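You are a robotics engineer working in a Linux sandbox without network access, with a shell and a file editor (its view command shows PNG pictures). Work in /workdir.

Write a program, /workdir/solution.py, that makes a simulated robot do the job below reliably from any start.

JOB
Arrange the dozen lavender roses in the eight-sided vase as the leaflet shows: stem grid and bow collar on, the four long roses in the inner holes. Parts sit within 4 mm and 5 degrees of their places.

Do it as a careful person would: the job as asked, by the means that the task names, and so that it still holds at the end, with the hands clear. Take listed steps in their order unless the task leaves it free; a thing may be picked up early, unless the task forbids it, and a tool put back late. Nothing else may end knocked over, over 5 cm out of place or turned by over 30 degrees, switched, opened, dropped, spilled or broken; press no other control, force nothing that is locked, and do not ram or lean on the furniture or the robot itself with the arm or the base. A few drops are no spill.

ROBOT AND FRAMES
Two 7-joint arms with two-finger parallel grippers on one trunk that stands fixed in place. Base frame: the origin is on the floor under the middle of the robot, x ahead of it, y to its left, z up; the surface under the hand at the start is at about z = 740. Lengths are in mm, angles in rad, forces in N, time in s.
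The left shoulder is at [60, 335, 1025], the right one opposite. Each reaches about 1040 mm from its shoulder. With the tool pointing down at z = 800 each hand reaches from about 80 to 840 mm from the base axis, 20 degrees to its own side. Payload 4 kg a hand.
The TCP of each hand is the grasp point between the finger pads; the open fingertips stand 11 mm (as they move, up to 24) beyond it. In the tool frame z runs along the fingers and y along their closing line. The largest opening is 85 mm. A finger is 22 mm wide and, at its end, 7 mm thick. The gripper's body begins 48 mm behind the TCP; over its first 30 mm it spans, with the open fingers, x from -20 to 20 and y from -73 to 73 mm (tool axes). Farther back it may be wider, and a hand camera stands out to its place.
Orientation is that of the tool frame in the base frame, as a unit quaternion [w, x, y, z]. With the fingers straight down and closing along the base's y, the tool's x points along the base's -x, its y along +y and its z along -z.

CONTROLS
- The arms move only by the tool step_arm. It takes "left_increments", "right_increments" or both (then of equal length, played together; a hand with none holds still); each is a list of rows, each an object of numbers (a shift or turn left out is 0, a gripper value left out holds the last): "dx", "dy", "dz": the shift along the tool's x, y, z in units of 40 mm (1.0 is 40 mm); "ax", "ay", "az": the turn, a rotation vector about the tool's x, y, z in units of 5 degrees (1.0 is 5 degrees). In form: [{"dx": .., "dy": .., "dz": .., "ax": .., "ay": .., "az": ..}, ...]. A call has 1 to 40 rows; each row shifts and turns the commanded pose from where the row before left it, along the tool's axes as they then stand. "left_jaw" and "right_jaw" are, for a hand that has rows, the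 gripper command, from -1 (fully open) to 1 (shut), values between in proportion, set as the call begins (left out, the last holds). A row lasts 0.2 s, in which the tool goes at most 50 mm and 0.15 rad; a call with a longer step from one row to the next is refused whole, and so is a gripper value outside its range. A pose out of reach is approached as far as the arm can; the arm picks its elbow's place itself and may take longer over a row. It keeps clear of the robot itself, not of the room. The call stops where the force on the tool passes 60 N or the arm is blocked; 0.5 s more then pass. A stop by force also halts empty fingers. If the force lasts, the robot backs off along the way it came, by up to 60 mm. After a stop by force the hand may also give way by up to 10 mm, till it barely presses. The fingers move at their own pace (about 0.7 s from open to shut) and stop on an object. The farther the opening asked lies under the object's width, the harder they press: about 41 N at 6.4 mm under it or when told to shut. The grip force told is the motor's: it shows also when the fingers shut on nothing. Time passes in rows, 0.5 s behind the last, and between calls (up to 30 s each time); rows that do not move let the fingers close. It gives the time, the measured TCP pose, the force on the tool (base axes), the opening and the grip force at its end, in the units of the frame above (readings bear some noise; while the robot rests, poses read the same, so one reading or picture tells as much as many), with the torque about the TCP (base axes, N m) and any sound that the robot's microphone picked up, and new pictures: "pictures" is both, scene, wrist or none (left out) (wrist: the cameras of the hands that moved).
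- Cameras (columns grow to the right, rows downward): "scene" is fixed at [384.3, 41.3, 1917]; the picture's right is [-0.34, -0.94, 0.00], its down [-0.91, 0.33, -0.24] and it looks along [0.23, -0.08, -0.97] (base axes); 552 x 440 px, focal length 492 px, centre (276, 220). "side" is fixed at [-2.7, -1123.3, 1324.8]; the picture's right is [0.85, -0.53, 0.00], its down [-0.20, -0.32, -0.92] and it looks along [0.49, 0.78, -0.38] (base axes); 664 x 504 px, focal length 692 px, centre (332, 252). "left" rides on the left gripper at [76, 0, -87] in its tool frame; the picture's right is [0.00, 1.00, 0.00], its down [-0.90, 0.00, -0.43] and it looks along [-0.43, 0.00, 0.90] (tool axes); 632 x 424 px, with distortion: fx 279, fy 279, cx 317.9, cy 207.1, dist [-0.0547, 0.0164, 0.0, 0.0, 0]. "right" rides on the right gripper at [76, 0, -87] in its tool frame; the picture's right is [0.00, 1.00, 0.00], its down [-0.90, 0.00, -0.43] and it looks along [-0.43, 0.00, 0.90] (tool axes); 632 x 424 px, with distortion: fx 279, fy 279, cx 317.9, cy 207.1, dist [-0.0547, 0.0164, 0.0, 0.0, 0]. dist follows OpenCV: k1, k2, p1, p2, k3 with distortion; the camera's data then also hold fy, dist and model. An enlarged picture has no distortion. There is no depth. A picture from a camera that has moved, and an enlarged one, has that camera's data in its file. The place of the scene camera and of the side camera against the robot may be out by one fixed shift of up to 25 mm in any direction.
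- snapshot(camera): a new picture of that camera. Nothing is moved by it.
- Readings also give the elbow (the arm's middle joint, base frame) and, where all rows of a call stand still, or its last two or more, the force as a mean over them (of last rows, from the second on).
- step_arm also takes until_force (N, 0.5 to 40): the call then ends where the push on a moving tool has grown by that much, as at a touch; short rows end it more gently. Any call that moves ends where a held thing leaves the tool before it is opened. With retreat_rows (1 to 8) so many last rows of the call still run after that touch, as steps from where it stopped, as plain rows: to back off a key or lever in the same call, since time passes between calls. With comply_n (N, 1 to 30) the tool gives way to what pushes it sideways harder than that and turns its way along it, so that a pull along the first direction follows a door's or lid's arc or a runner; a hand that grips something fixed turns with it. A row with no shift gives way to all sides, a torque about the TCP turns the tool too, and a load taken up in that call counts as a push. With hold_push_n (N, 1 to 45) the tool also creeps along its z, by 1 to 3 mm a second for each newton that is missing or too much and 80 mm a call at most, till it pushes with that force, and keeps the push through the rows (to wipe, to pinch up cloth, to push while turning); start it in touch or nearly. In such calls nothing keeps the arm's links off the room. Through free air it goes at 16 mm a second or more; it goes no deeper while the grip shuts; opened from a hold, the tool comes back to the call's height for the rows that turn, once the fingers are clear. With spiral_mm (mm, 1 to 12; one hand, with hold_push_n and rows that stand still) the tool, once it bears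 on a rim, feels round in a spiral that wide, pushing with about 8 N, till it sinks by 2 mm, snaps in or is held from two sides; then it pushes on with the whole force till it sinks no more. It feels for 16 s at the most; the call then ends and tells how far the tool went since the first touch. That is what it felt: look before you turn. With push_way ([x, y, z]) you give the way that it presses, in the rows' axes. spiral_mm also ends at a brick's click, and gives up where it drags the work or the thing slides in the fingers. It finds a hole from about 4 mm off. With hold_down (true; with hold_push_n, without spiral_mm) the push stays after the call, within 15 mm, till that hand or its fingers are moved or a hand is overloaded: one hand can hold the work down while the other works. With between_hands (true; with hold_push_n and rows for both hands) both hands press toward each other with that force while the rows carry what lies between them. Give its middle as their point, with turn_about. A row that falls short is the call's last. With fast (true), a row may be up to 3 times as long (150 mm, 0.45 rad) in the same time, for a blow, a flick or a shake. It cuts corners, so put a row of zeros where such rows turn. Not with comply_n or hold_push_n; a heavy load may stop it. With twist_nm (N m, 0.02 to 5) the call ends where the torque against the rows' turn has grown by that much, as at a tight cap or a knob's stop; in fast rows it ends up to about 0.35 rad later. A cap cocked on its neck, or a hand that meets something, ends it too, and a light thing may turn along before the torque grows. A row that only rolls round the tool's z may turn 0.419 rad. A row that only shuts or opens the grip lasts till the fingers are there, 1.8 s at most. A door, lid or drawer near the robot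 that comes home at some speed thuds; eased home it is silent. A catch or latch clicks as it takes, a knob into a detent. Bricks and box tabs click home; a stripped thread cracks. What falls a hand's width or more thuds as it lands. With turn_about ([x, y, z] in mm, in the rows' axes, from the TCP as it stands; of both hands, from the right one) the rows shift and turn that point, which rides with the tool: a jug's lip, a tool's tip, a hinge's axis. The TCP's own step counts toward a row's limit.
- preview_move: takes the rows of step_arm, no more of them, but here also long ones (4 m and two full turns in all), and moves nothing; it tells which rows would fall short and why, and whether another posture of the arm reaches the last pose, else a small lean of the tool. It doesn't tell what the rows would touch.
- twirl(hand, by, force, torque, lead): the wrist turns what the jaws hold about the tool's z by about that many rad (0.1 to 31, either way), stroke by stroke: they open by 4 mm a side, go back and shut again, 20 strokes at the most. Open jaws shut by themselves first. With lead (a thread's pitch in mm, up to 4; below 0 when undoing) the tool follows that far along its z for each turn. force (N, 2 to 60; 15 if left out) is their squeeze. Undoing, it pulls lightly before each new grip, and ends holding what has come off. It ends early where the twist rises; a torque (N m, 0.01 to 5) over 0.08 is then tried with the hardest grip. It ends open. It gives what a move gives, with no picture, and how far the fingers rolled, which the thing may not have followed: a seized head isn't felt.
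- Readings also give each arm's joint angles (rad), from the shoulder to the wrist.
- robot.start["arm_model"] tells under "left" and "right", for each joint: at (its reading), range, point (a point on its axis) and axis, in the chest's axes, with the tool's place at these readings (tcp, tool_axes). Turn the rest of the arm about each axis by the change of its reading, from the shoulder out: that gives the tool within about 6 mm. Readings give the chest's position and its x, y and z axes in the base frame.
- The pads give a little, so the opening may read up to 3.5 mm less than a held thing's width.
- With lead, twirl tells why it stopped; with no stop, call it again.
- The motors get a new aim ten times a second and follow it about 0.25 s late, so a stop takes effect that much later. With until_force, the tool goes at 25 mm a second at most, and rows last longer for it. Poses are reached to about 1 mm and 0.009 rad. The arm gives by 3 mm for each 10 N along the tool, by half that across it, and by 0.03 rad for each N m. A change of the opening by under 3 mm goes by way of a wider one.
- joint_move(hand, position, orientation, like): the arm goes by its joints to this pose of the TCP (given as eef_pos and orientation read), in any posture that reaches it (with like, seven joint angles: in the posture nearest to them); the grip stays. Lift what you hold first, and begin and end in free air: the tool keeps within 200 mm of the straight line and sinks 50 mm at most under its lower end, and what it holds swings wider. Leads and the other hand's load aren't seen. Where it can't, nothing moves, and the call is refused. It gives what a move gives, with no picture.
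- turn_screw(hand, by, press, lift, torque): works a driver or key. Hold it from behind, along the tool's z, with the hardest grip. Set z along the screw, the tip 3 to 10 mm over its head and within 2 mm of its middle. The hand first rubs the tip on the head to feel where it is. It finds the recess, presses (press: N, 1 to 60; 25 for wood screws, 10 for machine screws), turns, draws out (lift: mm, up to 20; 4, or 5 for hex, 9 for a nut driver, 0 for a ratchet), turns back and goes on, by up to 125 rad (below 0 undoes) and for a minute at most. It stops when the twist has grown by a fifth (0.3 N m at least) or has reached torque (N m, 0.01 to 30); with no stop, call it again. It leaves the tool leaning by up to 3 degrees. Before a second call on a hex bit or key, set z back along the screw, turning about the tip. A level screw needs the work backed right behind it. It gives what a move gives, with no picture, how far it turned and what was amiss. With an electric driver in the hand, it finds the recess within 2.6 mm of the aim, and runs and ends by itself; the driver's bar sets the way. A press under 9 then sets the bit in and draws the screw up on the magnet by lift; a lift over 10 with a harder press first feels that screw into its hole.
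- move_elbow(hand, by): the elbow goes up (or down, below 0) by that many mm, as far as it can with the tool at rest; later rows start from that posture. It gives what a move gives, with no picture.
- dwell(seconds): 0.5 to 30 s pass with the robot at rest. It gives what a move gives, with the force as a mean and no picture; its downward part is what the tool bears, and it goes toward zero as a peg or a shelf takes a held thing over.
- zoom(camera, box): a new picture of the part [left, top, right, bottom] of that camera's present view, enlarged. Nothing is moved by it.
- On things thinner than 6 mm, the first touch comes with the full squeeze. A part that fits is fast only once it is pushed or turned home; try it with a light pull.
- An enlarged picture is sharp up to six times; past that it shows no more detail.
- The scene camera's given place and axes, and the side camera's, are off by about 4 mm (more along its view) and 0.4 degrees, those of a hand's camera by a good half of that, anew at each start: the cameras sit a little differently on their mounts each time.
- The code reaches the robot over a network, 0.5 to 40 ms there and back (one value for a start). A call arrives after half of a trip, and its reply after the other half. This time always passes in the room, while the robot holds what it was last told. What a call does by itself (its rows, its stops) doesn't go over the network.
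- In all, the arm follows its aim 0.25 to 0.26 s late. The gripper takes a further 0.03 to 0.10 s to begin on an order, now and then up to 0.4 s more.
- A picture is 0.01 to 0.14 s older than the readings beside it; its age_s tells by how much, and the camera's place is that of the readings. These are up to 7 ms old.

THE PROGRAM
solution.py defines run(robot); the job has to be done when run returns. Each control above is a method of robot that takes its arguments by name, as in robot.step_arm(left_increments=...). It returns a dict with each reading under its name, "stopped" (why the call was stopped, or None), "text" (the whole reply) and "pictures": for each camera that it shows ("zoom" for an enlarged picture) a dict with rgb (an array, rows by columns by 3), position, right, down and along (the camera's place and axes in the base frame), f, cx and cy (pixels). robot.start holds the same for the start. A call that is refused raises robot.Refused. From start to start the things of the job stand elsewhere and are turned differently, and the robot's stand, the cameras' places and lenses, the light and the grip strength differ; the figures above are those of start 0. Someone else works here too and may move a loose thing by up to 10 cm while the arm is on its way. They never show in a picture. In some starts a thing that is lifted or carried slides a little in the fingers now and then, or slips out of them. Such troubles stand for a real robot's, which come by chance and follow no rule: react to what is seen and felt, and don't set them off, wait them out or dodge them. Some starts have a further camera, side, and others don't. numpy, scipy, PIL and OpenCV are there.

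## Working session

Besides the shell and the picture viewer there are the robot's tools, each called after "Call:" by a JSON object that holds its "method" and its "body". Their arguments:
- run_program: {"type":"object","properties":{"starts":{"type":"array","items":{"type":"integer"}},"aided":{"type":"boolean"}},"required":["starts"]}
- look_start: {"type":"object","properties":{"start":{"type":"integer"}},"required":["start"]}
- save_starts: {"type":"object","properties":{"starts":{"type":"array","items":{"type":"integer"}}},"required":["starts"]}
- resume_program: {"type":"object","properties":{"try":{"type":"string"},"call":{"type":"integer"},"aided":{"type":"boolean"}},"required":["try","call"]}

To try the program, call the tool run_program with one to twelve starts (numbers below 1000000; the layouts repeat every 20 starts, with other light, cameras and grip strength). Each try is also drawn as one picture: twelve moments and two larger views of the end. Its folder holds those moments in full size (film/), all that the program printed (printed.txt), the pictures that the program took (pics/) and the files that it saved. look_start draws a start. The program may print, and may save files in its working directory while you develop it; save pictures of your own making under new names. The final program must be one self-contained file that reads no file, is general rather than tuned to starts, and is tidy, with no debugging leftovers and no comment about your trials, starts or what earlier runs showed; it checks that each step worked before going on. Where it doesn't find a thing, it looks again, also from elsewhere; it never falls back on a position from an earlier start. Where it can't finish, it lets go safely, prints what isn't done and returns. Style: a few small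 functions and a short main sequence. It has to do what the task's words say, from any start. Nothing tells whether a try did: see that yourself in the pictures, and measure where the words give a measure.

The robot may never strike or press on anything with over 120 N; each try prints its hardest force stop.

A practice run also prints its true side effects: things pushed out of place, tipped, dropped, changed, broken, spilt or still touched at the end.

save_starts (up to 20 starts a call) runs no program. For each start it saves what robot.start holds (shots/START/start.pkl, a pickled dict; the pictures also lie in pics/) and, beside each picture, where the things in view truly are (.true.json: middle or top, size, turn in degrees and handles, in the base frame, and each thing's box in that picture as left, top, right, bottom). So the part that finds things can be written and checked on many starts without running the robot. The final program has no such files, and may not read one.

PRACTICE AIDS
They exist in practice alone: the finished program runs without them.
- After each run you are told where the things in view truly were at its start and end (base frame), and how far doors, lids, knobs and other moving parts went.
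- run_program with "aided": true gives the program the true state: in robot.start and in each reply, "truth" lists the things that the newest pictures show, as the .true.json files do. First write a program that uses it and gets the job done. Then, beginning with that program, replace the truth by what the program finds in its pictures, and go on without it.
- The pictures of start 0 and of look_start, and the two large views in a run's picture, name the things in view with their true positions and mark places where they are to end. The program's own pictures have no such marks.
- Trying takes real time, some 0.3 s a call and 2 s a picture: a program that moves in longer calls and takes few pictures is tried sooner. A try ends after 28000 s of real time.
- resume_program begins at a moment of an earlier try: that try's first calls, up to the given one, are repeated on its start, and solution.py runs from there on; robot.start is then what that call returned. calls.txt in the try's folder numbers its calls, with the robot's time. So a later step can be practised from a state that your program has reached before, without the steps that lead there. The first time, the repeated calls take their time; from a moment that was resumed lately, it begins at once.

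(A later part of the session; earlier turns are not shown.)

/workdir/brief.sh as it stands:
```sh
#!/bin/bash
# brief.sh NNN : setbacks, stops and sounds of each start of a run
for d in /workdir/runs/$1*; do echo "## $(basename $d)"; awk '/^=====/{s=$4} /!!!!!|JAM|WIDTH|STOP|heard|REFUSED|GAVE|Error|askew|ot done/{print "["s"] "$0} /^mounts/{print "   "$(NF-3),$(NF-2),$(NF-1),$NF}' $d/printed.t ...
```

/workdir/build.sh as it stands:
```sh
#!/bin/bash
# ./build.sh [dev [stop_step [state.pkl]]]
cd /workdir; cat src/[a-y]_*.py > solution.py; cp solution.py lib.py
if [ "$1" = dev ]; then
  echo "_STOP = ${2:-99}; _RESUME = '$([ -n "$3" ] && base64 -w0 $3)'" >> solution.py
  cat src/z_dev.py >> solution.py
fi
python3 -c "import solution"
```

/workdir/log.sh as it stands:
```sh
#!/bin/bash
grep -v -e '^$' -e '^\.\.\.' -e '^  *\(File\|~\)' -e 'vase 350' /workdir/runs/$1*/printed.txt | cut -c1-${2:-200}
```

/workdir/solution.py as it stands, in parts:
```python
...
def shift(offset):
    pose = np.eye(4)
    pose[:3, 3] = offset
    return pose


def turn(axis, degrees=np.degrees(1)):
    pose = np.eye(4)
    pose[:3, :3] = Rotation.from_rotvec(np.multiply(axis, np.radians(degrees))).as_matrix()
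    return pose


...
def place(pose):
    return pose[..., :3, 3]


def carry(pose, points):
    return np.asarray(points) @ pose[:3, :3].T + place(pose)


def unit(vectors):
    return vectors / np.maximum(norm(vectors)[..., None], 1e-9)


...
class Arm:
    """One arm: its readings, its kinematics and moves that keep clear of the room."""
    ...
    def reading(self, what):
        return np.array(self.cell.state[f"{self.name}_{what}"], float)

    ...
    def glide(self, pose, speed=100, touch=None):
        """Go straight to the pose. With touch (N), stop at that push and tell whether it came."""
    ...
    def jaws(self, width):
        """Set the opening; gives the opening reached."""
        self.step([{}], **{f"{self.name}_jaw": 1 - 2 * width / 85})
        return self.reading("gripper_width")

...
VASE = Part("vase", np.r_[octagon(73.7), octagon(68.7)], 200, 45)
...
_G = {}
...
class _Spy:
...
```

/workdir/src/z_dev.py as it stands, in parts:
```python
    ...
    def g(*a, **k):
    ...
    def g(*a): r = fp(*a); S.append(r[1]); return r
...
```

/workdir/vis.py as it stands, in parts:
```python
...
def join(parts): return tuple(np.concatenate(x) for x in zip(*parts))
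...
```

```bash
cd /workdir && cat > dev_end.py <<'E'
import sys,re,glob,numpy as np
def things(d):
    t=[l for l in open(d+'/printed.txt') if l.startswith('END')]
    return [(n.strip(),*map(float,v)) for n,*v in re.findall(r'(eight|stem |bow c|long |short)\((-?\d+),(-?\d+),(-?\d+) y(-?\d+) t(\d+)',t[0])] if t else []
def parse(t): return [(n[:5].strip(),*map(float,v),0) for n,*v in re.findall(r'(eight-sided vase|stem grid|bow collar|long lavender rose|short lavender rose) middle \[(-?[\d.]+), (-?[\d.]+), (-?[\d.]+)\], turned (-?[\d.]+)',t)]
def report(name,T):
    v=[t for t in T if t[0]=='eight'][0]; g=[t for t in T if t[0]=='stem'][0]; out={}
    for t in T:
        if t[0] in('long','short') and t[3]>900:
            L=t[0]=='long'; per,off,r=(90,45,33.8) if L else (45,22.5,57.9)
            z=complex(t[1]-g[1],t[2]-g[2])*np.exp(-1j*np.radians(g[4]+90+off)); k=round(np.degrees(np.angle(z))/per); z=z*np.exp(-1j*np.radians(k*per))-r
            out[k%4 if L else 4+k%8]=f"{z.real:+.1f},{z.imag:+.1f}"+(f"t{t[5]:.0f}" if t[5] else '  ')
    print(name.ljust(12),'grid %+d %+d %+d'%(g[1]-v[1],g[2]-v[2],g[4]-v[4]),' | '.join(out[k] for k in sorted(out)))
if __name__=='__main__':
    for d in sorted(glob.glob('runs/0*')):
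        T=things(d)
        if sum(t[3]>1000 for t in T)>3: report(d[5:],T)
E
python3 dev_end.py; python3 - <<'E'
from dev_end import *
def mk(v,g,L,S): return [('eight',*v[:2],840,v[2],0),('stem',*g[:2],938,g[2],0)]+[('long',*p,1109,0,0) for p in L]+[('short',*p,1007,0,0) for p in S]
report('23',mk((500,90,-68),(499,89,-68),[(514,125),(467,101),(533,77),(486,60)],[(458,131),(558,90),(542,130),(499,148),(458,48),(541,48),(440,89),(499,31)]))
report('44',mk((550,90,-68),(551,90,-66),[(565,126),(519,101),(587,79),(539,57)],[(508,131),(610,92),(592,133),(550,149),(553,31),(593,50),(492,88),(510,47)]))
report('71',mk((455,40,-79),(456,40,-78),[(428,59),(477,73),(487,23),(438,12)],[(468,98),(505,73),(398,51),(423,89),(446,-18),(408,7),(514,29),(490,-8)]))
E
grep -v '^$' runs/019*/printed.txt | tail -30 | cut -c1-160; ls pics | head -30
```

```text
016_start5   grid +0 -1 +0 +1.1,-0.4t4 | +2.4,-0.9t4 | +3.0,+0.4t4 | +2.8,-1.8t4
018_start1   grid +1 +0 +0 +4.5,+0.2t5 | +3.5,-3.3t5 | +4.8,+4.4t5 | +5.7,-2.8t5 | +168.8,+49.0t9
022_start1   grid -1 +0 -1 +1.7,+1.0t4 | +5.1,+0.1t5 | +1.5,-1.9t4 | +0.8,-1.1t4 | +0.7,-0.3t9 | +1.2,+0.8t9 | -0.2,+0.2t8 | +1.6,-0.2t9 | +1.1,+0.7t9 | +1.6,-0.2t9 | +1.6,-0.7t9 | +0.6,-0.5t9
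025_start0   grid +1 -1 +0 +3.7,-2.1t4 | +1.1,-1.0t4 | +0.5,+3.1t4 | +4.8,+0.5t5 | +0.8,+0.2t8 | +1.1,-0.5t9 | +1.5,-0.5t9 | +1.1,+0.5t9 | +0.8,+0.2t9 | +1.1,+1.5t9 | +1.5,+0.9t9 | +1.1,+0.5t9
025_start12  grid +1 +0 +1 +1.5,-1.9t4 | +3.9,+0.1t5 | +1.3,+1.2t4 | +3.5,+1.1t4 | +1.5,-0.5t9 | +1.1,-0.5t9 | +1.5,-0.5t9 | +1.1,-0.5t9 | +0.8,+0.2t9 | +1.1,+0.5t9 | +1.5,+0.9t9 | +1.1,+0.5t8
23           grid -1 -1 +0 +5.2,+0.3   | +0.3,+1.5   | -2.0,-0.6   | +2.2,+2.2   | +1.5,-0.9   | +1.1,+0.5   | +0.8,-0.2   | +1.1,+0.5   | +0.1,+0.5   | +0.1,+0.5   | +0.8,+1.2   | +1.1,+1.5  
44           grid +1 +0 +2 +4.8,-0.2   | +0.0,+1.2   | +1.3,+0.6   | +3.8,+2.6   | +1.5,-0.1   | +1.1,-0.5   | +1.5,-0.1   | +1.1,+0.5   | +1.5,-0.1   | +1.1,+0.5   | +0.1,-0.1   | +1.1,+0.5  
71           grid +1 +0 +1 +5.3,+0.4   | +0.0,-0.7   | -0.5,+0.2   | +1.5,+2.6   | +1.2,-0.6   | +1.3,-1.2   | +1.2,-0.6   | +1.1,-0.2   | +0.3,+0.0   | +1.0,+0.7   | +0.9,+0.8   | +1.1,-0.2  
runs/019_start0/printed.txt:right 10 the right arm finds no clear way
runs/019_start0/printed.txt:left 130 40 the left arm finds no clear way
runs/019_start0/printed.txt:left 4 the left arm finds no clear way
runs/019_start0/printed.txt:243.2
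runs/019_start1/printed.txt:right 10 the right arm finds no clear way
runs/019_start1/printed.txt:left 130 40 the left arm finds no clear way
runs/019_start1/printed.txt:left 4 the left arm finds no clear way
runs/019_start1/printed.txt:266.1
a.png
b.png
m0.png
m1.png
```

```bash
cd /workdir && ./build.sh dev; cat > /tmp/track.py <<'E'

_ga = _Spy.__getattr__
def _devs(o):
    c = _G.get('cell')
    if c is None or c.crown is VASE: return {}
    out = {}
    for t in o.get('truth') or []:
        if 'vase' in t['name']: _G['vase'] = t
        if 'grid' in t['name']: out['g'] = (*t['centre'][:2], t['yaw'])
    v = _G.get('vase')
    for t in o.get('truth') or []:
        if v and t['name'].startswith('long') and 1105 < t['centre'][2] < 1112:
            z = complex(*np.subtract(t['centre'], v['centre'])[:2]) * np.exp(-1j * np.radians(v['yaw'] + .5 + 135))
            if abs(z) < 50:
                k = round(np.degrees(np.angle(z)) / 90); z = z * 1j ** -k - 33.8
                out[k % 4] = (round(float(z.real), 1), round(float(z.imag), 1), t['tilt'])
    return out
def _g2(s, n):
    f = _ga(s, n)
    def g(**k):
        o = f(**k); L = _G.setdefault('devs', {})
        new = {h: d for h, d in _devs(o).items() if L.get(h) != d}
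        if new: print('      DEV', s.n, n, [a for a in k if a != 'like'][-1], new, o['left_eef_pos'], o['right_eef_pos']); L.update(new)
        return o
    return g
_Spy.__getattr__ = _g2
E
cat /tmp/track.py >> solution.py; cat >> solution.py <<'E'
_rel = Arm.release
def _r2(arm, width):
    c = arm.cell
    if width == 18 and abs(c.middle[0] - 500) < 15 and abs(c.middle[1] - 40) < 15:
        home = arm.aim; out = unit((place(home @ shift(11 * Z)) - place(c.top)) * [1, 1, 0]); arm.jaws(10)
        for a in (0, 180, 90, 270):
            d = carry(turn(Z, a), out)
            if abs(d @ home[:3, 1]) > .7:
                for r in (4, 7, 9, 11):
                    arm.glide(shift(r * d) @ home, 15); print('PLAY', a, r, _devs(c.state), arm.reading('wrist_force'))
                arm.glide(home)
        if len(c.planted) == 3: raise SystemExit
    _rel(arm, width)
Arm.release = _r2
E
```

```text
(no output)
```

Call:
{"method": "run_program", "body": {"starts": [9,3,11,8,10], "aided": true}}

```text
start 9: the program ran to its end; ended at 531 s after 308 calls; force stops 0; side effects: none; picture: runs/029_start9/film.png
truly, at the start (base frame, mm): eight-sided vase middle [500.0, 40.0, 840.0], turned -68.0 degrees; stem grid middle [342.0, 40.0, 774.0], turned -68.0 degrees; bow collar middle [680.0, 40.0, 755.0], turned 90.0 degrees; long lavender rose middle [646.0, 412.0, 754.0], turned 180.0 degrees; long lavender rose middle [646.0, 323.0, 754.0], turned 180.0 degrees; long lavender rose middle [646.0, -243.0, 754.0], turned 180.0 degrees; long lavender rose middle [645.0, -332.0, 754.0], turned 180.0 degrees; short lavender rose middle [524.0, 368.0, 754.0], turned 0.0 degrees; short lavender rose middle [524.0, 278.0, 754.0], turned 0.0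 degrees; short lavender rose middle [524.0, 218.0, 754.0], turned 0.0 degrees; short lavender rose middle [524.0, 158.0, 754.0], turned 0.0 degrees; short lavender rose middle [524.0, -78.0, 754.0], turned 0.0 degrees; short lavender rose middle [524.0, -138.0, 754.0], turned 0.0 degrees; short lavender rose middle [524.0, -198.0, 754.0], turned 0.0 degrees; short lavender rose middle [524.0, -288.0, 754.0], turned 0.0 degrees
truly, at the end (base frame, mm): stem grid middle [500.0, 39.0, 938.0], turned -67.0 degrees; bow collar middle [494.0, 35.0, 933.0], turned -65.0 degrees; long lavender rose middle [517.0, 73.0, 1108.0], turned -91.0 degrees; long lavender rose middle [467.0, 55.0, 1108.0], turned -67.0 degrees; long lavender rose middle [535.0, 26.0, 1109.0], turned 109.0 degrees; long lavender rose middle [487.0, 3.0, 1108.0], turned 91.0 degrees; short lavender rose middle [524.0, 368.0, 754.0], turned 0.0 degrees; short lavender rose middle [524.0, 278.0, 754.0], turned 0.0 degrees; short lavender rose middle [524.0, 218.0, 754.0], turned 0.0 degrees; short lavender rose middle [524.0, 158.0, 754.0], turned 0.0 degrees; short lavender rose middle [524.0, -78.0, 754.0], turned 0.0 degrees; short lavender rose middle [524.0, -138.0, 754.0], turned 0.0 degrees; short lavender rose middle [524.0, -198.0, 754.0], turned 0.0 degrees; short lavender rose middle [524.0, -288.0, 754.0], turned 0.0 degrees

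start 3: the program ran to its end; ended at 760 s after 400 calls; force stops 0; side effects: none; picture: runs/029_start3/film.png
truly, at the start (base frame, mm): eight-sided vase middle [500.0, 90.0, 840.0], turned -68.0 degrees; stem grid middle [340.0, 88.0, 774.0], turned -71.0 degrees; bow collar middle [680.0, 90.0, 755.0], turned 90.0 degrees; long lavender rose middle [646.0, 462.0, 754.0], turned 180.0 degrees; long lavender rose middle [646.0, 373.0, 754.0], turned 180.0 degrees; long lavender rose middle [646.0, -193.0, 754.0], turned 180.0 degrees; long lavender rose middle [646.0, -282.0, 754.0], turned 180.0 degrees; short lavender rose middle [524.0, 418.0, 754.0], turned 0.0 degrees; short lavender rose middle [524.0, 328.0, 754.0], turned 0.0 degrees; short lavender rose middle [524.0, 268.0, 754.0], turned 0.0 degrees; short lavender rose middle [524.0, 208.0, 754.0], turned 0.0 degrees; short lavender rose middle [524.0, -28.0, 754.0], turned 0.0 degrees; short lavender rose middle [524.0, -88.0, 754.0], turned 0.0 degrees; short lavender rose middle [524.0, -148.0, 754.0], turned 0.0 degrees; short lavender rose middle [524.0, -238.0, 754.0], turned 0.0 degrees
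truly, at the end (base frame, mm): eight-sided vase middle [500.0, 90.0, 840.0], turned -68.0 degrees; stem grid middle [501.0, 91.0, 938.0], turned -68.0 degrees; bow collar middle [505.0, 90.0, 961.0], turned -78.0 degrees; long lavender rose middle [515.0, 124.0, 1109.0], turned -97.0 degrees; long lavender rose middle [469.0, 109.0, 1108.0], turned -74.0 degrees; long lavender rose middle [623.0, -74.0, 883.0], turned 70.0 degrees; long lavender rose middle [534.0, 77.0, 1109.0], turned 89.0 degrees; short lavender rose middle [524.0, 418.0, 754.0], turned 0.0 degrees; short lavender rose middle [524.0, 328.0, 754.0], turned 0.0 degrees; short lavender rose middle [524.0, 268.0, 754.0], turned 0.0 degrees; short lavender rose middle [524.0, 208.0, 754.0], turned 0.0 degrees; short lavender rose middle [524.0, -28.0, 754.0], turned 0.0 degrees; short lavender rose middle [524.0, -88.0, 754.0], turned 0.0 degrees; short lavender rose middle [524.0, -142.0, 754.0], turned -2.0 degrees; short lavender rose middle [524.0, -238.0, 754.0], turned 0.0 degrees; folded baby t-shirt middle [513.0, -458.0, 775.0], turned -90.0 degrees

start 11: the program ran to its end; ended at 900 s after 509 calls; force stops 0; side effects: none; picture: runs/029_start11/film.png
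truly, at the start (base frame, mm): eight-sided vase middle [455.0, 40.0, 840.0], turned -79.0 degrees; stem grid middle [292.0, 40.0, 774.0], turned -68.0 degrees; bow collar middle [630.0, 40.0, 755.0], turned 90.0 degrees; long lavender rose middle [596.0, 412.0, 754.0], turned 180.0 degrees; long lavender rose middle [596.0, 323.0, 754.0], turned 180.0 degrees; long lavender rose middle [596.0, -243.0, 754.0], turned 180.0 degrees; long lavender rose middle [595.0, -332.0, 754.0], turned 180.0 degrees; short lavender rose middle [474.0, 368.0, 754.0], turned 0.0 degrees; short lavender rose middle [474.0, 278.0, 754.0], turned 0.0 degrees; short lavender rose middle [474.0, 218.0, 754.0], turned 0.0 degrees; short lavender rose middle [474.0, 158.0, 754.0], turned 0.0 degrees; short lavender rose middle [474.0, -78.0, 754.0], turned 0.0 degrees; short lavender rose middle [474.0, -138.0, 754.0], turned 0.0 degrees; short lavender rose middle [474.0, -198.0, 754.0], turned 0.0 degrees; short lavender rose middle [474.0, -288.0, 754.0], turned 0.0 degrees
truly, at the end (base frame, mm): eight-sided vase middle [455.0, 40.0, 840.0], turned -79.0 degrees; stem grid middle [455.0, 41.0, 938.0], turned -80.0 degrees; bow collar middle [448.0, 37.0, 933.0], turned -80.0 degrees; long lavender rose middle [425.0, 64.0, 1108.0], turned -77.0 degrees; long lavender rose middle [473.0, 71.0, 1109.0], turned -104.0 degrees; long lavender rose middle [484.0, 21.0, 1109.0], turned 111.0 degrees; long lavender rose middle [432.0, 13.0, 1109.0], turned 83.0 degrees; short lavender rose middle [467.0, 98.0, 1007.0], turned -90.0 degrees; short lavender rose middle [504.0, 73.0, 1007.0], turned -104.0 degrees; short lavender rose middle [397.0, 54.0, 1007.0], turned -91.0 degrees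; short lavender rose middle [423.0, 91.0, 1007.0], turned -59.0 degrees; short lavender rose middle [442.0, -17.0, 1007.0], turned 58.0 degrees; short lavender rose middle [406.0, 10.0, 1007.0], turned 91.0 degrees; short lavender rose middle [512.0, 28.0, 1007.0], turned 110.0 degrees; short lavender rose middle [487.0, -9.0, 1007.0], turned 103.0 degrees; folded baby t-shirt middle [463.0, -508.0, 775.0], turned -90.0 degrees

start 8: the program ran to its end; ended at 934 s after 510 calls; force stops 0; side effects: none; picture: runs/029_start8/film.png
truly, at the start (base frame, mm): eight-sided vase middle [450.0, 90.0, 840.0], turned -68.0 degrees; stem grid middle [282.0, 90.0, 774.0], turned -69.0 degrees; bow collar middle [630.0, 90.0, 755.0], turned 90.0 degrees; long lavender rose middle [596.0, 462.0, 754.0], turned 180.0 degrees; long lavender rose middle [596.0, 373.0, 754.0], turned 180.0 degrees; long lavender rose middle [596.0, -193.0, 754.0], turned 180.0 degrees; long lavender rose middle [596.0, -282.0, 754.0], turned 180.0 degrees; short lavender rose middle [474.0, 418.0, 754.0], turned 0.0 degrees; short lavender rose middle [474.0, 328.0, 754.0], turned 0.0 degrees; short lavender rose middle [474.0, 268.0, 754.0], turned 0.0 degrees; short lavender rose middle [474.0, 208.0, 754.0], turned 0.0 degrees; short lavender rose middle [474.0, -28.0, 754.0], turned 0.0 degrees; short lavender rose middle [474.0, -88.0, 754.0], turned 0.0 degrees; short lavender rose middle [474.0, -148.0, 754.0], turned 0.0 degrees; short lavender rose middle [474.0, -238.0, 754.0], turned 0.0 degrees
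truly, at the end (base frame, mm): eight-sided vase middle [450.0, 90.0, 840.0], turned -68.0 degrees; stem grid middle [452.0, 90.0, 938.0], turned -68.0 degrees; bow collar middle [448.0, 86.0, 933.0], turned -67.0 degrees; long lavender rose middle [465.0, 123.0, 1109.0], turned -97.0 degrees; long lavender rose middle [417.0, 106.0, 1108.0], turned -82.0 degrees; long lavender rose middle [486.0, 77.0, 1109.0], turned 110.0 degrees; long lavender rose middle [439.0, 57.0, 1109.0], turned 89.0 degrees; short lavender rose middle [410.0, 132.0, 1007.0], turned -91.0 degrees; short lavender rose middle [511.0, 91.0, 1007.0], turned -104.0 degrees; short lavender rose middle [494.0, 131.0, 1007.0], turned -96.0 degrees; short lavender rose middle [452.0, 149.0, 1007.0], turned -65.0 degrees; short lavender rose middle [452.0, 31.0, 1007.0], turned 66.0 degrees; short lavender rose middle [493.0, 48.0, 1007.0], turned 111.0 degrees; short lavender rose middle [393.0, 90.0, 1007.0], turned 82.0 degrees; short lavender rose middle [411.0, 48.0, 1007.0], turned 100.0 degrees; folded baby t-shirt middle [463.0, -458.0, 775.0], turned -90.0 degrees

start 10: the program ran to its end; ended at 991 s after 519 calls; force stops 0; side effects: none; picture: runs/029_start10/film.png
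truly, at the start (base frame, mm): eight-sided vase middle [500.0, -10.0, 840.0], turned -68.0 degrees; stem grid middle [342.0, -10.0, 774.0], turned -68.0 degrees; bow collar middle [680.0, -10.0, 755.0], turned 90.0 degrees; long lavender rose middle [646.0, 362.0, 754.0], turned 180.0 degrees; long lavender rose middle [646.0, 273.0, 754.0], turned 180.0 degrees; long lavender rose middle [646.0, -293.0, 754.0], turned 180.0 degrees; long lavender rose middle [645.0, -382.0, 754.0], turned 180.0 degrees; short lavender rose middle [524.0, 318.0, 754.0], turned 0.0 degrees; short lavender rose middle [524.0, 228.0, 754.0], turned 0.0 degrees; short lavender rose middle [524.0, 168.0, 754.0], turned 0.0 degrees; short lavender rose middle [524.0, 108.0, 754.0], turned 0.0 degrees; short lavender rose middle [524.0, -128.0, 754.0], turned 0.0 degrees; short lavender rose middle [524.0, -188.0, 754.0], turned 0.0 degrees; short lavender rose middle [524.0, -248.0, 754.0], turned 0.0 degrees; short lavender rose middle [524.0, -338.0, 754.0], turned 0.0 degrees; folded baby t-shirt middle [513.0, -558.0, 775.0], turned -90.0 degrees
truly, at the end (base frame, mm): eight-sided vase middle [500.0, -10.0, 840.0], turned -68.0 degrees; stem grid middle [500.0, -11.0, 938.0], turned -67.0 degrees; bow collar middle [495.0, -16.0, 933.0], turned -66.0 degrees; long lavender rose middle [511.0, 20.0, 1109.0], turned -104.0 degrees; long lavender rose middle [464.0, 0.0, 1109.0], turned -83.0 degrees; long lavender rose middle [534.0, -23.0, 1109.0], turned 103.0 degrees; long lavender rose middle [487.0, -43.0, 1109.0], turned 76.0 degrees; short lavender rose middle [458.0, 29.0, 1007.0], turned -90.0 degrees; short lavender rose middle [559.0, -10.0, 1007.0], turned -104.0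 degrees; short lavender rose middle [541.0, 31.0, 1007.0], turned -97.0 degrees; short lavender rose middle [500.0, 48.0, 1007.0], turned -66.0 degrees; short lavender rose middle [501.0, -70.0, 1007.0], turned 66.0 degrees; short lavender rose middle [542.0, -52.0, 1007.0], turned 97.0 degrees; short lavender rose middle [441.0, -11.0, 1007.0], turned 82.0 degrees; short lavender rose middle [459.0, -53.0, 1007.0], turned 85.0 degrees; folded baby t-shirt middle [513.0, -558.0, 775.0], turned -90.0 degrees
```

```bash
cd /workdir; ./brief.sh 029; grep -h PLAY runs/029_start9/printed.txt | cut -c1-170; python3 dev_end.py | tail -4
```

```text
## 029_start10
      1 [1] 163/76 !!!!! SETBACK the stem grid has turned in the fingers
      1 [2] 226/110 !!!!! SETBACK the left arm finds no clear way
      1 [2] 230/111 !!!!! SETBACK the left arm finds no clear way
      1 [2] 233/112 !!!!! SETBACK the left arm finds no clear way
      1    real 1729 cpu 113
519 991.2 s snapshot
## 029_start11
      1 [9]     WIDTH 568.1 321 step_arm right 6.0 -> 0.0 [521.4, -287.9, 797.7]
      1 [9]     STOP 568.8 322 step_arm stopped in row 1 (right hand): the held thing left the tool; the commanded pose is now the measured one
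      1 [9] 569/322 !!!!! SETBACK stopped in row 1 (right hand): the held thing left the tool; the commanded pose is now the measured one
      1    real 1556 cpu 100
509 900.1 s snapshot
## 029_start3
      1 [2] 207/100 !!!!! SETBACK the left arm finds no clear way
      1 [5]     376.2 198 joint_move heard: thud
      1 [5]     WIDTH 376.2 198 joint_move right 5.9 -> 0.0 [590.4, -95.9, 1209.9]
      1 [5]     STOP 376.2 198 joint_move stopped (right hand): the held thing left the tool; the commanded pose is now the measured one
      1 [5] 376/198 !!!!! SETBACK stopped (right hand): the held thing left the tool; the commanded pose is now the measured one
      1 [6] 461/243 !!!!! SETBACK a rose is not to be found
      1 [6] 487/256 !!!!! SETBACK a rose is not to be found
      1 [6] 510/269 !!!!! SETBACK a rose is not to be found
      1 [6] 541/284 !!!!! SETBACK a rose is not to be found
      1 [6] 566/297 !!!!! SETBACK a rose is not to be found
      1 [6] 590/310 !!!!! SETBACK a rose is not to be found
      1 [6] 617/324 !!!!! SETBACK a rose is not to be found
      1 [6] 646/339 !!!!! SETBACK a rose is not to be found
      1 [6] 673/354 !!!!! SETBACK a rose is not to be found
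      1 [6] 696/367 !!!!! SETBACK a rose is not to be found
      1 [6] 720/380 !!!!! SETBACK a rose is not to be found
      1 [6] 750/395 !!!!! SETBACK a rose is not to be found
      1 [6] Not done: 'plant rose' and what follows it; 3 of 12 roses are in the vase.
      1    real 1149 cpu 143
400 759.5 s snapshot
## 029_start8
      1 [2] 187/98 !!!!! SETBACK the left arm finds no clear way
      1 [12]    REFUSED joint_move it found no way there; nothing moved
      1    real 1672 cpu 99
509 934.1 s snapshot
## 029_start9
      1 [1] 137/63 !!!!! SETBACK the left arm finds no clear way
      1 [1] 140/64 !!!!! SETBACK the left arm finds no clear way
      1 [1] 153/73 !!!!! SETBACK the stem grid has turned in the fingers
      1 [3]     WIDTH 295.3 146 step_arm left 5.9 -> 0.0 [611.7, 323.2, 829.7]
      1 [3]     STOP 295.3 146 step_arm stopped in row 4 (left hand): the held thing left the tool; the commanded pose is now the measured one
      1 [3] 295/146 !!!!! SETBACK stopped in row 4 (left hand): the held thing left the tool; the commanded pose is now the measured one
      1    real 728 cpu 80
308 530.6 s snapshot
PLAY 0 4 {'g': (500.0, 40.0, -68.0), 1: (2.4, -1.2, 4)} [ 0.5 -0.2 -0.3]
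PLAY 0 7 {'g': (500.0, 40.0, -68.0), 1: (4.3, -0.5, 5)} [-0.9 -0.2  0.3]
PLAY 0 9 {'g': (500.0, 40.0, -68.0), 1: (4.7, -1.4, 5)} [ 1.5 -0.3 -0.4]
PLAY 0 11 {'g': (499.0, 40.0, -67.0), 1: (6.5, -0.6, 5)} [ 0.8 -2.2  0.2]
PLAY 180 4 {'g': (500.0, 40.0, -67.0), 1: (-2.2, -3.1, 3)} [-0.9  0.7 -0.4]
PLAY 180 7 {'g': (500.0, 40.0, -67.0), 1: (-3.1, -3.5, 3)} [-0.4 -0.3  0.9]
PLAY 180 9 {'g': (500.0, 40.0, -67.0), 1: (-5.0, -4.3, 2)} [-0.2  0.1  0.6]
PLAY 180 11 {'g': (500.0, 40.0, -67.0), 1: (-6.3, -3.7, 2)} [-1.3 -1.   0.2]
PLAY 90 4 {'g': (500.0, 40.0, -67.0), 0: (2.6, 1.0, 4), 1: (2.3, -3.5, 4)} [0.1 0.3 0.1]
PLAY 90 7 {'g': (500.0, 40.0, -67.0), 0: (2.4, 4.2, 4), 1: (2.3, -3.5, 4)} [0.1 0.2 0. ]
PLAY 90 9 {'g': (500.0, 40.0, -67.0), 0: (2.9, 5.5, 4), 1: (2.3, -3.5, 4)} [ 0.2  0.2 -0.6]
PLAY 90 11 {'g': (499.0, 41.0, -67.0), 0: (1.2, 6.9, 4), 1: (3.6, -4.0, 4)} [ 0.4 -0.2 -0.3]
PLAY 270 4 {'g': (499.0, 41.0, -67.0), 0: (4.7, -1.4, 5), 1: (3.6, -4.0, 4)} [ 1.1 -0.8 -0.6]
PLAY 270 7 {'g': (499.0, 41.0, -67.0), 0: (4.5, -3.6, 5), 1: (3.6, -4.0, 4)} [-0.5 -0.1  1. ]
PLAY 270 9 {'g': (500.0, 41.0, -68.0), 0: (4.3, -5.8, 5), 1: (3.4, -6.2, 4)} [-1.9  0.7  0.8]
PLAY 270 11 {'g': (501.0, 41.0, -68.0), 0: (3.8, -7.2, 5), 1: (2.1, -5.7, 4)} [-1.7  0.6  0.8]
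PLAY 0 4 {'g': (501.0, 41.0, -68.0), 0: (5.6, -1.0, 5), 1: (3.4, -6.2, 4), 3: (-0.6, 6.2, 3)} [-0.6  0.2  0.5]
PLAY 0 7 {'g': (501.0, 41.0, -68.0), 0: (5.6, -1.0, 5), 1: (3.4, -6.2, 4), 3: (1.6, 6.0, 4)} [ 0.5 -0.9 -0.4]
PLAY 0 9 {'g': (501.0, 41.0, -68.0), 0: (5.6, -1.0, 5), 1: (3.4, -6.2, 4), 3: (2.5, 6.4, 5)} [-0.2  0.2 -0.3]
PLAY 0 11 {'g': (501.0, 40.0, -67.0), 0: (5.0, -2.3, 5), 1: (1.3, -3.8, 4), 3: (4.8, 6.2, 5)} [-1.5 -0.4 -0.8]
PLAY 180 4 {'g': (501.0, 40.0, -67.0), 0: (5.0, -2.3, 5), 1: (1.3, -3.8, 4), 3: (-2.6, 3.2, 2)} [-0.3 -0.4 -0.4]
PLAY 180 7 {'g': (501.0, 40.0, -67.0), 0: (5.0, -2.3, 5), 1: (1.3, -3.8, 4), 3: (-5.4, 2.0, 2)} [-0.6  0.4  0.3]
PLAY 180 9 {'g': (501.0, 40.0, -67.0), 0: (5.0, -2.3, 5), 1: (1.3, -3.8, 4), 3: (-6.3, 1.6, 1)} [ 0.3 -0.7 -0.8]
PLAY 180 11 {'g': (501.0, 40.0, -67.0), 0: (5.0, -2.3, 5), 1: (2.3, -3.5, 4), 3: (-7.3, 1.3, 1)} [ 1.4 -0.6 -0.7]
PLAY 90 4 {'g': (501.0, 40.0, -67.0), 0: (5.0, -2.3, 5), 1: (2.7, -4.4, 4), 3: (2.7, 3.2, 4), 2: (-0.8, 3.9, 3)} [-0.1  0.   0.6]
PLAY 90 7 {'g': (501.0, 40.0, -67.0), 0: (5.0, -2.3, 5), 1: (2.7, -4.4, 4), 3: (2.7, 3.2, 4), 2: (-0.6, 6.2, 4)} [0.9 0.  0. ]
PLAY 90 9 {'g': (501.0, 40.0, -67.0), 0: (5.0, -2.3, 5), 1: (2.7, -4.4, 4), 3: (2.7, 3.2, 4), 2: (-1.0, 7.1, 4)} [-0.8  0.  -0.2]
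PLAY 90 11 {'g': (501.0, 39.0, -66.0), 0: (4.1, -2.7, 5), 1: (2.4, -1.2, 4), 3: (4.1, 2.7, 4), 2: (-0.9, 9.3, 4)} [-1.6  0.9  0.2]
PLAY 270 4 {'g': (501.0, 40.0, -66.0), 0: (4.1, -2.7, 5), 1: (2.8, -2.2, 4), 3: (4.1, 2.7, 4), 2: (4.8, 0.8, 5)} [-0.5 -0.3 -0.4]
PLAY 270 7 {'g': (501.0, 40.0, -66.0), 0: (4.1, -2.7, 5), 1: (2.8, -2.2, 4), 3: (4.1, 2.7, 4), 2: (4.7, -1.4, 5)} [-0.3  1.6 -0.5]
PLAY 270 9 {'g': (501.0, 40.0, -66.0), 0: (4.1, -2.7, 5), 1: (2.8, -2.2, 4), 3: (4.1, 2.7, 4), 2: (5.0, -2.3, 5)} [ 0.9 -0.3 -0.2]
PLAY 270 11 {'g': (500.0, 39.0, -67.0), 0: (3.2, -3.1, 5), 1: (2.4, -1.2, 5), 3: (3.5, 1.4, 4), 2: (4.5, -3.6, 5)} [ 1.6 -0.8  0.2]
025_start12  grid +1 +0 +1 +1.5,-1.9t4 | +3.9,+0.1t5 | +1.3,+1.2t4 | +3.5,+1.1t4 | +1.5,-0.5t9 | +1.1,-0.5t9 | +1.5,-0.5t9 | +1.1,-0.5t9 | +0.8,+0.2t9 | +1.1,+0.5t9 | +1.5,+0.9t9 | +1.1,+0.5t8
029_start10  grid +0 -1 +1 -0.9,+1.4t3 | +3.7,+3.3t4 | +0.7,-0.1t4 | +2.2,+1.6t4 | +0.8,+0.2t9 | +1.1,-0.5t9 | +0.1,+0.9t8 | +1.1,-0.5t9 | +0.8,+0.2t9 | +1.1,+0.5t9 | +0.8,+0.2t9 | +1.1,+0.5t9
029_start11  grid +0 +1 -1 +1.1,+2.5t4 | +4.0,-1.6t5 | +2.3,-2.8t4 | +1.4,+0.3t4 | +0.6,+0.7t9 | +0.3,+0.6t9 | +1.5,+0.1t9 | +1.5,-0.1t9 | +0.1,-0.2t8 | +1.5,-0.1t9 | +1.5,+0.1t9 | +0.6,-0.4t9
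029_start8   grid +2 +0 +0 +1.7,+0.9t4 | +4.7,-1.1t5 | +1.7,+0.9t4 | +2.6,+1.3t4 | +0.8,-0.2t9 | +1.1,+0.5t9 | +1.5,+0.5t9 | +1.1,+0.5t9 | +0.8,+1.2t9 | +1.1,+0.5t9 | +0.8,-0.2t9 | +1.1,+1.5t9Traceback (most recent call last):
  File "/workdir/dev_end.py", line 17, in <module>
    if sum(t[3]>1000 for t in T)>3: report(d[5:],T)
                                    ~~~~~~^^^^^^^^^
  File "/workdir/dev_end.py", line 7, in report
    v=[t for t in T if t[0]=='eight'][0]; g=[t for t in T if t[0]=='stem'][0]; out={}
      ~~~~~~~~~~~~~~~~~~~~~~~~~~~~~~~^^^
IndexError: list index out of range
```

```bash
cd /workdir && ./log.sh 029_start3 190 | sed -n '/step 4 /,/step 6 /p'; sed -n '190,204p' runs/029_start3/calls.txt
```

```text
===== 293/150 step 4 plant_rose (0) <[502.8  90.6 946.1] [23.  0.  0.]>
307/157 seek_rose left 699.00 -> (Rose699<[995.4 460.1 743.4] [-179.9   -1.8    0. ]> 385.00 0)
    312/162 glide touch False [610.7 459.1 766.5] left [-0.2 -0.9 -0. ] F [0.  0.4 0.4] w 19.4
316/165 take left 19 6.30 -> <[610.3 460.5 766.6] [ 180.    -1.8 -179.9]>
      TRUE long (651,461,875 y-179 t88)
325/170 see_part  grid on the vase -> (<[503.3  90.8 946.1] [23.  0.  0.]> 0.90)
      TRUE long (539,293,1331 y-97 t4)
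325/171 held <[-387.6   -0.     9.3] [  0.  -0. 180.]>
328/173 stem_shows  45.00 -> True
      TRUE long (519,133,1334 y-97 t4)
    329/174 glide touch False [ 521.7  145.2 1352.2] left [-0.8  0.1 -0.2] F [ 0.8  0.2 -0.7] w 5.9
    330/175 glide touch False [ 522.9  145.5 1339.1] left [-0.8 -0.1  0.7] F [ 0.4 -0.1 -0.5] w 5.9
    332/176 glide touch False [ 522.4  143.9 1312.2] left [-0.9 -0.5  0.2] F [-0.2  0.4  0. ] w 5.9
      DEV 177 step_arm until_force {0: (1.9, -2.5, 4)} [518.2, 135.9, 1144.3] [312.8, 131.3, 1166.8]
    340/177 glide touch True [ 518.9  134.6 1143.3] left [-0.6  0.9 22.8] F [-0.8  0.1  0.9] w 6.4
      DEV 178 step_arm left_jaw {0: (3.4, -0.8, 4)} [518.3, 135.9, 1144.3] [312.9, 131.3, 1166.8]
343/179 insert_rose left 0 -> None
      TRUE long (515,124,1109 y-97 t4)
343/180 stem_shows  207.00 -> True
===== 343/180 step 5 plant_rose (3) <[503.3  90.8 946.1] [23.  0.  0.]>
361/188 seek_rose right 699.00 -> (Rose699<[ 995.3 -192.8  743.5] [179.9  -1.8   0. ]> 385.00 0)
    367/193 glide touch False [ 611.5 -194.6  767. ] left [ 0.6 -0.3  0.4] F [0.1 0.1 0.5] w 19.3
371/196 take right 19 6.30 -> <[ 611.5 -194.5  767.1] [-179.8   -1.6 -179.9]>
      TRUE long (645,-192,870 y-2 t108)
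    376.2 198 joint_move heard: thud
    WIDTH 376.2 198 joint_move right 5.9 -> 0.0 [590.4, -95.9, 1209.9]
    STOP 376.2 198 joint_move stopped (right hand): the held thing left the tool; the commanded pose is now the measured one
      DEV 198 joint_move orientation {'g': (501.0, 91.0, -68.0), 1: (2.1, -5.7, 5)} [313.2, 51.2, 1170.3] [590.4, -95.9, 1209.9]
376/198 insert_rose SETBACK stopped (right hand): the held thing left the tool; the commanded pose is now the measured one
      TRUE bow c(505,90,961 y-78 t0) long (469,109,1108 y-74 t5) long (623,-74,883 y69 t66) short(524,-142,754 y-2 t87)
376/198 !!!!! SETBACK stopped (right hand): the held thing left the tool; the commanded pose is now the measured one
plant rose: stopped (right hand): the held thing left the tool; the commanded pose is now the measured one
385/203 seek_rose right 699.00 -> (Rose699<[ 998.3 -285.7  743.6] [179.3  -1.8   0. ]> 385.00 0)
    391/208 glide touch False [ 614. -284.  767.] left [ 0.1 -0.4  0.4] F [-0.5 -0.2  1.6] w 19.4
395/211 take right 19 6.30 -> <[ 614.  -284.   767.1] [ 180.    -1.9 -179.9]>
      TRUE long (649,-281,876 y177 t88)
402/215 see_part  grid on the vase -> (<[501.6  89.5 946. ] [22.3  0.   0. ]> 0.55)
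      TRUE long (547,-89,1331 y90 t4)
402/216 held <[-384.9    0.     7.4] [  0.    0.1 180. ]>
405/218 stem_shows  45.00 -> True
      TRUE long (545,74,1331 y90 t4)
    406/219 glide touch False [ 545.7   64.1 1351.5] left [-0.4 -0.   1.4] F [-0.3  1.3 -1.2] w 6.0
    408/220 glide touch False [ 546.6   63.  1334.9] left [ 0.1 -0.2 -0.3] F [-0.3 -0.2 -0.2] w 6.0
    409/221 glide touch False [ 545.5   65.  1310.6] left [0.4 0.1 0.7] F [-0.8 -0.7 -1.4] w 6.0
      DEV 222 step_arm until_force {3: (2.6, 1.0, 4)} [313.2, 51.3, 1170.3] [535.9, 69.2, 1142.3]
    417/222 glide touch True [ 535.9   69.2 1144.9] left [ 1.8 -0.2 26.9] F [-0.6  0.9  0.3] w 6.0
421/224 insert_rose right 3 -> None
      TRUE long (534,77,1109 y89 t4)
421/225 stem_shows  207.00 -> True
===== 421/225 step 6 plant_rose (2) <[501.6  89.5 946. ] [22.3  0.   0. ]>
190 364.0 s step_arm
191 364.0 s snapshot
192 364.9 s step_arm
193 366.9 s step_arm
194 367.8 s step_arm
195 369.1 s step_arm
196 370.7 s step_arm
197 373.9 s joint_move
198 376.2 s joint_move
199 378.9 s joint_move
200 380.4 s step_arm
201 380.4 s snapshot
202 381.6 s joint_move
203 385.2 s joint_move
204 386.5 s step_arm
```

View /workdir/runs/029_start3/film.png

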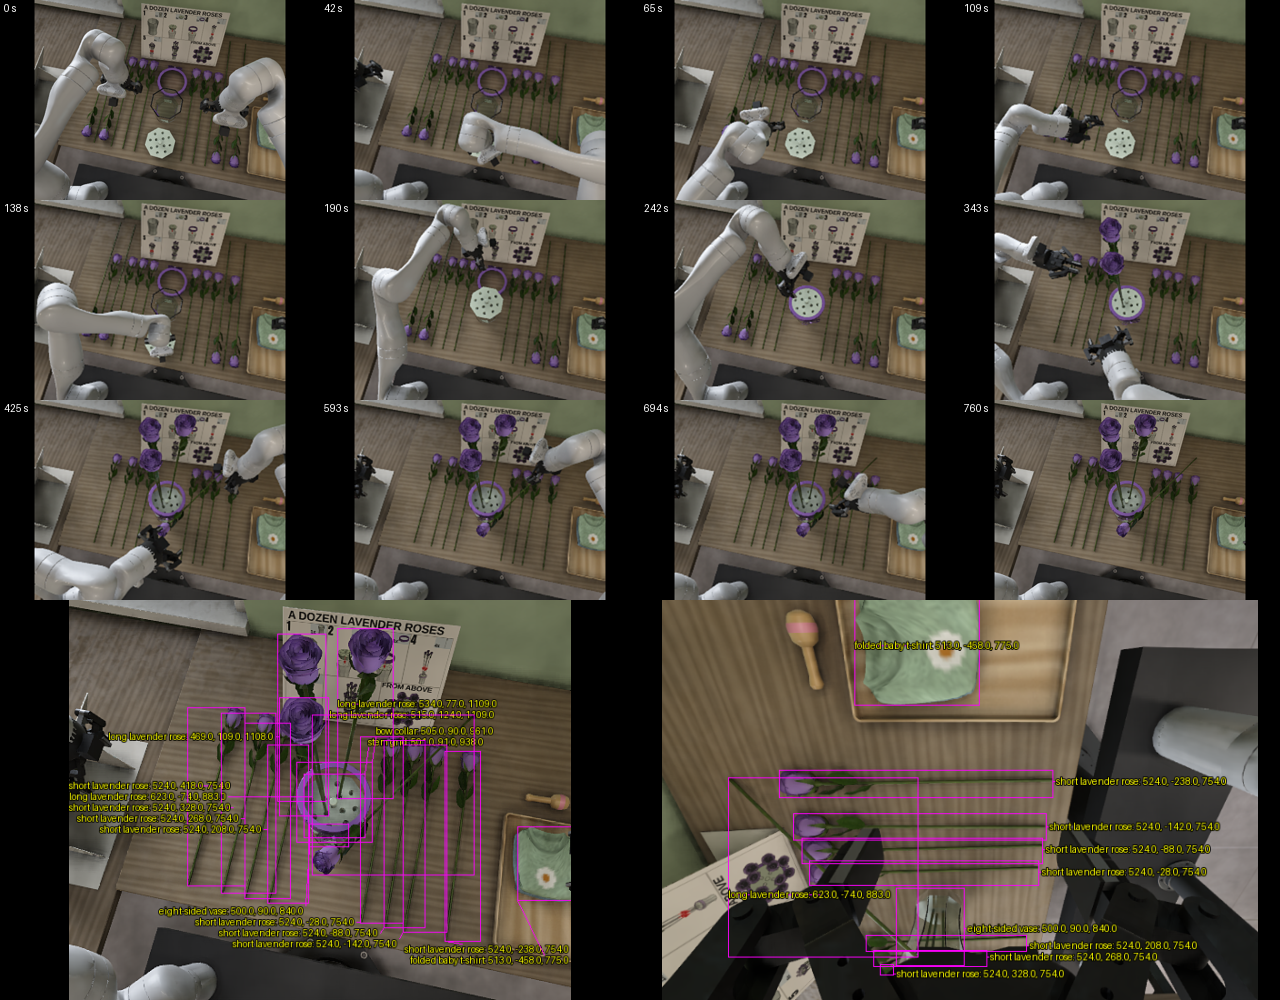

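```bash
cd /workdir
for r in 022_start1 025_start0 025_start12 025_start3 026 029_start3 029_start8 029_start9 029_start10 029_start11; do echo "## $r"; ./log.sh $r 250 | awk '/ take /{getline t; sub(/ *TRUE /,"",t); split(t,a,")"); T=a[1]")"} / held /{ $1="";print T, $0; T="   again"}' | python3 -c "
import sys,re
for l in sys.stdin:
    v=[float(x) for x in re.findall(r'-?\d+\.\d*',l)]
    t=re.search(r' t(\d+)',l)
    if len(v)<6: continue
    if 'part' in l:
        if abs(v[4])>2.5 or (t and int(t[1])>2): print(l.strip())
    elif abs(v[4])>1.2 or not 5<v[2]<19 or min(abs(v[0]+a) for a in(385,302,314))>9 or (t and abs(int(t[1])-88)>2): print(l.strip())
"; done; for r in 028_start23 028_start44 028_start71; do ./log.sh $r | grep ' held ' | cut -d' ' -f2- | tr -s ' ' | tr '\n' ' '; echo; done
```

```text
## 022_start1
long (599,-144,885 y-178 t88)  held <[-395.6 0. 11.1] [ 0. -0.2 180. ]>
short(470,-99,883 y1 t88)  held <[-306.8 0. -8.2] [ 0. -2.8 180. ]>
short(468,-33,872 y-1 t87)  held <[-310.2 0. 19.2] [ 0. 0.3 180. ]>
short(470,378,885 y-9 t87)  held <[-323. 0. 2.6] [ 0. 2.6 180. ]>
again  held <[-326.7 -0. -33.6] [ 0. -2.6 180. ]>
## 025_start0
short(568,-338,885 y0 t87)  held <[-290.7 0. 12.6] [ 0. 0. 180.]>
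short(570,160,872 y15 t87)  held <[-311.6 -0. 20. ] [ 0. 0.2 180. ]>
## 025_start12
long (601,-293,885 y177 t88)  held <[-385.2 0. -21.5] [ 0. -4.8 180. ]>
short(468,-339,884 y0 t88)  held <[-290.5 0. 12. ] [ 0. -0.1 180. ]>
again  held <[-294.5 0. 3.9] [ 0. -0.5 180. ]>
short(468,160,873 y11 t87)  held <[-312.3 0. 3.4] [ 0. -2.4 180. ]>
## 025_start3
## 026
bow c(676,90,887 y87 t1)  held part <[-0.9 71.3 13.7] [-72.8 3.5 175.6]> shares (0.39 0.40 0.42 0.28)
## 029_start3
## 029_start8
## 029_start9
stem (341,40,894 y-67 t0)  held part <[-2.6 0.9 28.7] [ 179.7 13.7 -180. ]> shares (0.72 0.72 0.72 0.70)
again  held part <[-2.1 0.8 29.4] [ 179.7 13.8 -179.9]> shares (0.72 0.72 0.72 0.71)
long (649,-243,875 y179 t88)  held <[-403. 0. 1.4] [ 0. -0.6 180. ]>
## 029_start10
stem (343,-8,894 y-67 t0)  held part <[-3. 0.6 26.8] [-178.7 19.3 -179.2]> shares (0.69 0.69 0.69 0.68)
again  held part <[-2.4 0.8 27.3] [-178.9 19.4 -179.3]> shares (0.67 0.67 0.68 0.68)
long (648,-293,874 y177 t88)  held <[-398.7 0. 7.9] [ 0. -0.2 180. ]>
## 029_start11
long (599,-243,874 y-179 t88)  held <[-397.2 0. 8.9] [ 0. -0. 180.]>
short(470,206,863 y1 t87)  held <[-309.9 0. 20.1] [ 0. 0.1 180. ]>
held part <[-0.4 0.4 27.3] [179.7 1. 179.9]> shares (0.73 0.73 0.73 0.73) held part <[-2.3 73. 12.8] [-80. -0.3 179.7]> shares (0.48 0.48 0.49 0.46) held <[-394.8 0. 8.8] [ 0. -0.2 180. ]> held <[-389.5 0. 9. ] [ 0. -0.1 180. ]> held <[-399.2 -0. 9.8] [ 0. -0.1 180. ]> held <[-386.9 0. 5.9] [ 0. -0.4 180. ]> held <[-302.6 -0. 9.7] [ 0. 0.1 180. ]> held <[-313.5 0. 10. ] [ 0. 0.1 180. ]> held <[-315.6 -0. 13.3] [ 0. 0.1 180. ]> held <[-302.6 0. 9.1] [ 0. 0.2 180. ]> held <[-303.5 -0. 9.6] [ 0. -0.1 180. ]> held <[-312.5 0. 9.8] [ 0. 0.1 180. ]> held <[-305.8 -0. 10.3] [ 0. 0.2 180. ]> held <[-315.2 -0. 15.2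] [ 0. 0. 180.]> 
held part <[-1.1 -1. 27.3] [179.8 0.1 180. ]> shares (0.74 0.74 0.74 0.73) held part <[-2.2 71.9 10.7] [ -79.7 -1.6 -179.7]> shares (0.47 0.47 0.51 0.50) held <[-390.8 0. 10.4] [ 0. -0.5 180. ]> held <[-387.2 0. 15.6] [ 0. -0.2 180. ]> held <[-398.7 0. 7.7] [ 0. -0.5 180. ]> held <[-387.3 0. 8.9] [ 0. -0.4 180. ]> held <[-300.7 0. 11.8] [ 0. -0.1 180. ]> held <[-301. 0. 11.7] [ 0. -0.1 180. ]> held <[-295.2 0. 11.5] [ 0. -0.1 180. ]> held <[-316.2 0. 17.1] [ 0. 0.1 180. ]> held <[-302.7 0. 13.4] [ 0. 0. 180.]> held <[-306.7 0. 13.7] [ 0. 0.8 180. ]> held <[-311.9 -0. 13.2] [ 0. -0.1 180. ]> held <[-297.1 0. 13.7] [ 0. 0. 180.]> held <[-315.4 -0. 10.4] [ 0. -0.9 180. ]> 
held part <[-0. -0.5 27. ] [163.2 0.4 179.8]> shares (0.72 0.72 0.73 0.69) held part <[ -1.6 -71.9 8.1] [-100.9 2.3 179.1]> shares (0.45 0.48 0.49 0.38) held <[-384.6 0. 9.5] [ 0. -0.2 180. ]> held <[-386.7 0. 9.6] [ 0. -0.2 180. ]> held <[-398.9 0. 7.2] [ 0. -0.3 180. ]> held <[-384.8 0. 8.8] [ 0. -0.2 180. ]> held <[-303. 0. 7.9] [ 0. -0. 180.]> held <[-313.4 0. 9.9] [ 0. 0. 180.]> held <[-302.8 0. 9.5] [ 0. -0.1 180. ]> held <[-312.6 0. 16.4] [ 0. 0.2 180. ]> held <[-300.6 0. 11.9] [ 0. -0. 180.]> held <[-303.5 0. 12.3] [ 0. -0.3 180. ]> held <[-303.6 -0. 10.2] [ 0. -0.1 180. ]> held <[-310. 0. 18.3] [ 0. 0.2 180. ]> 
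```

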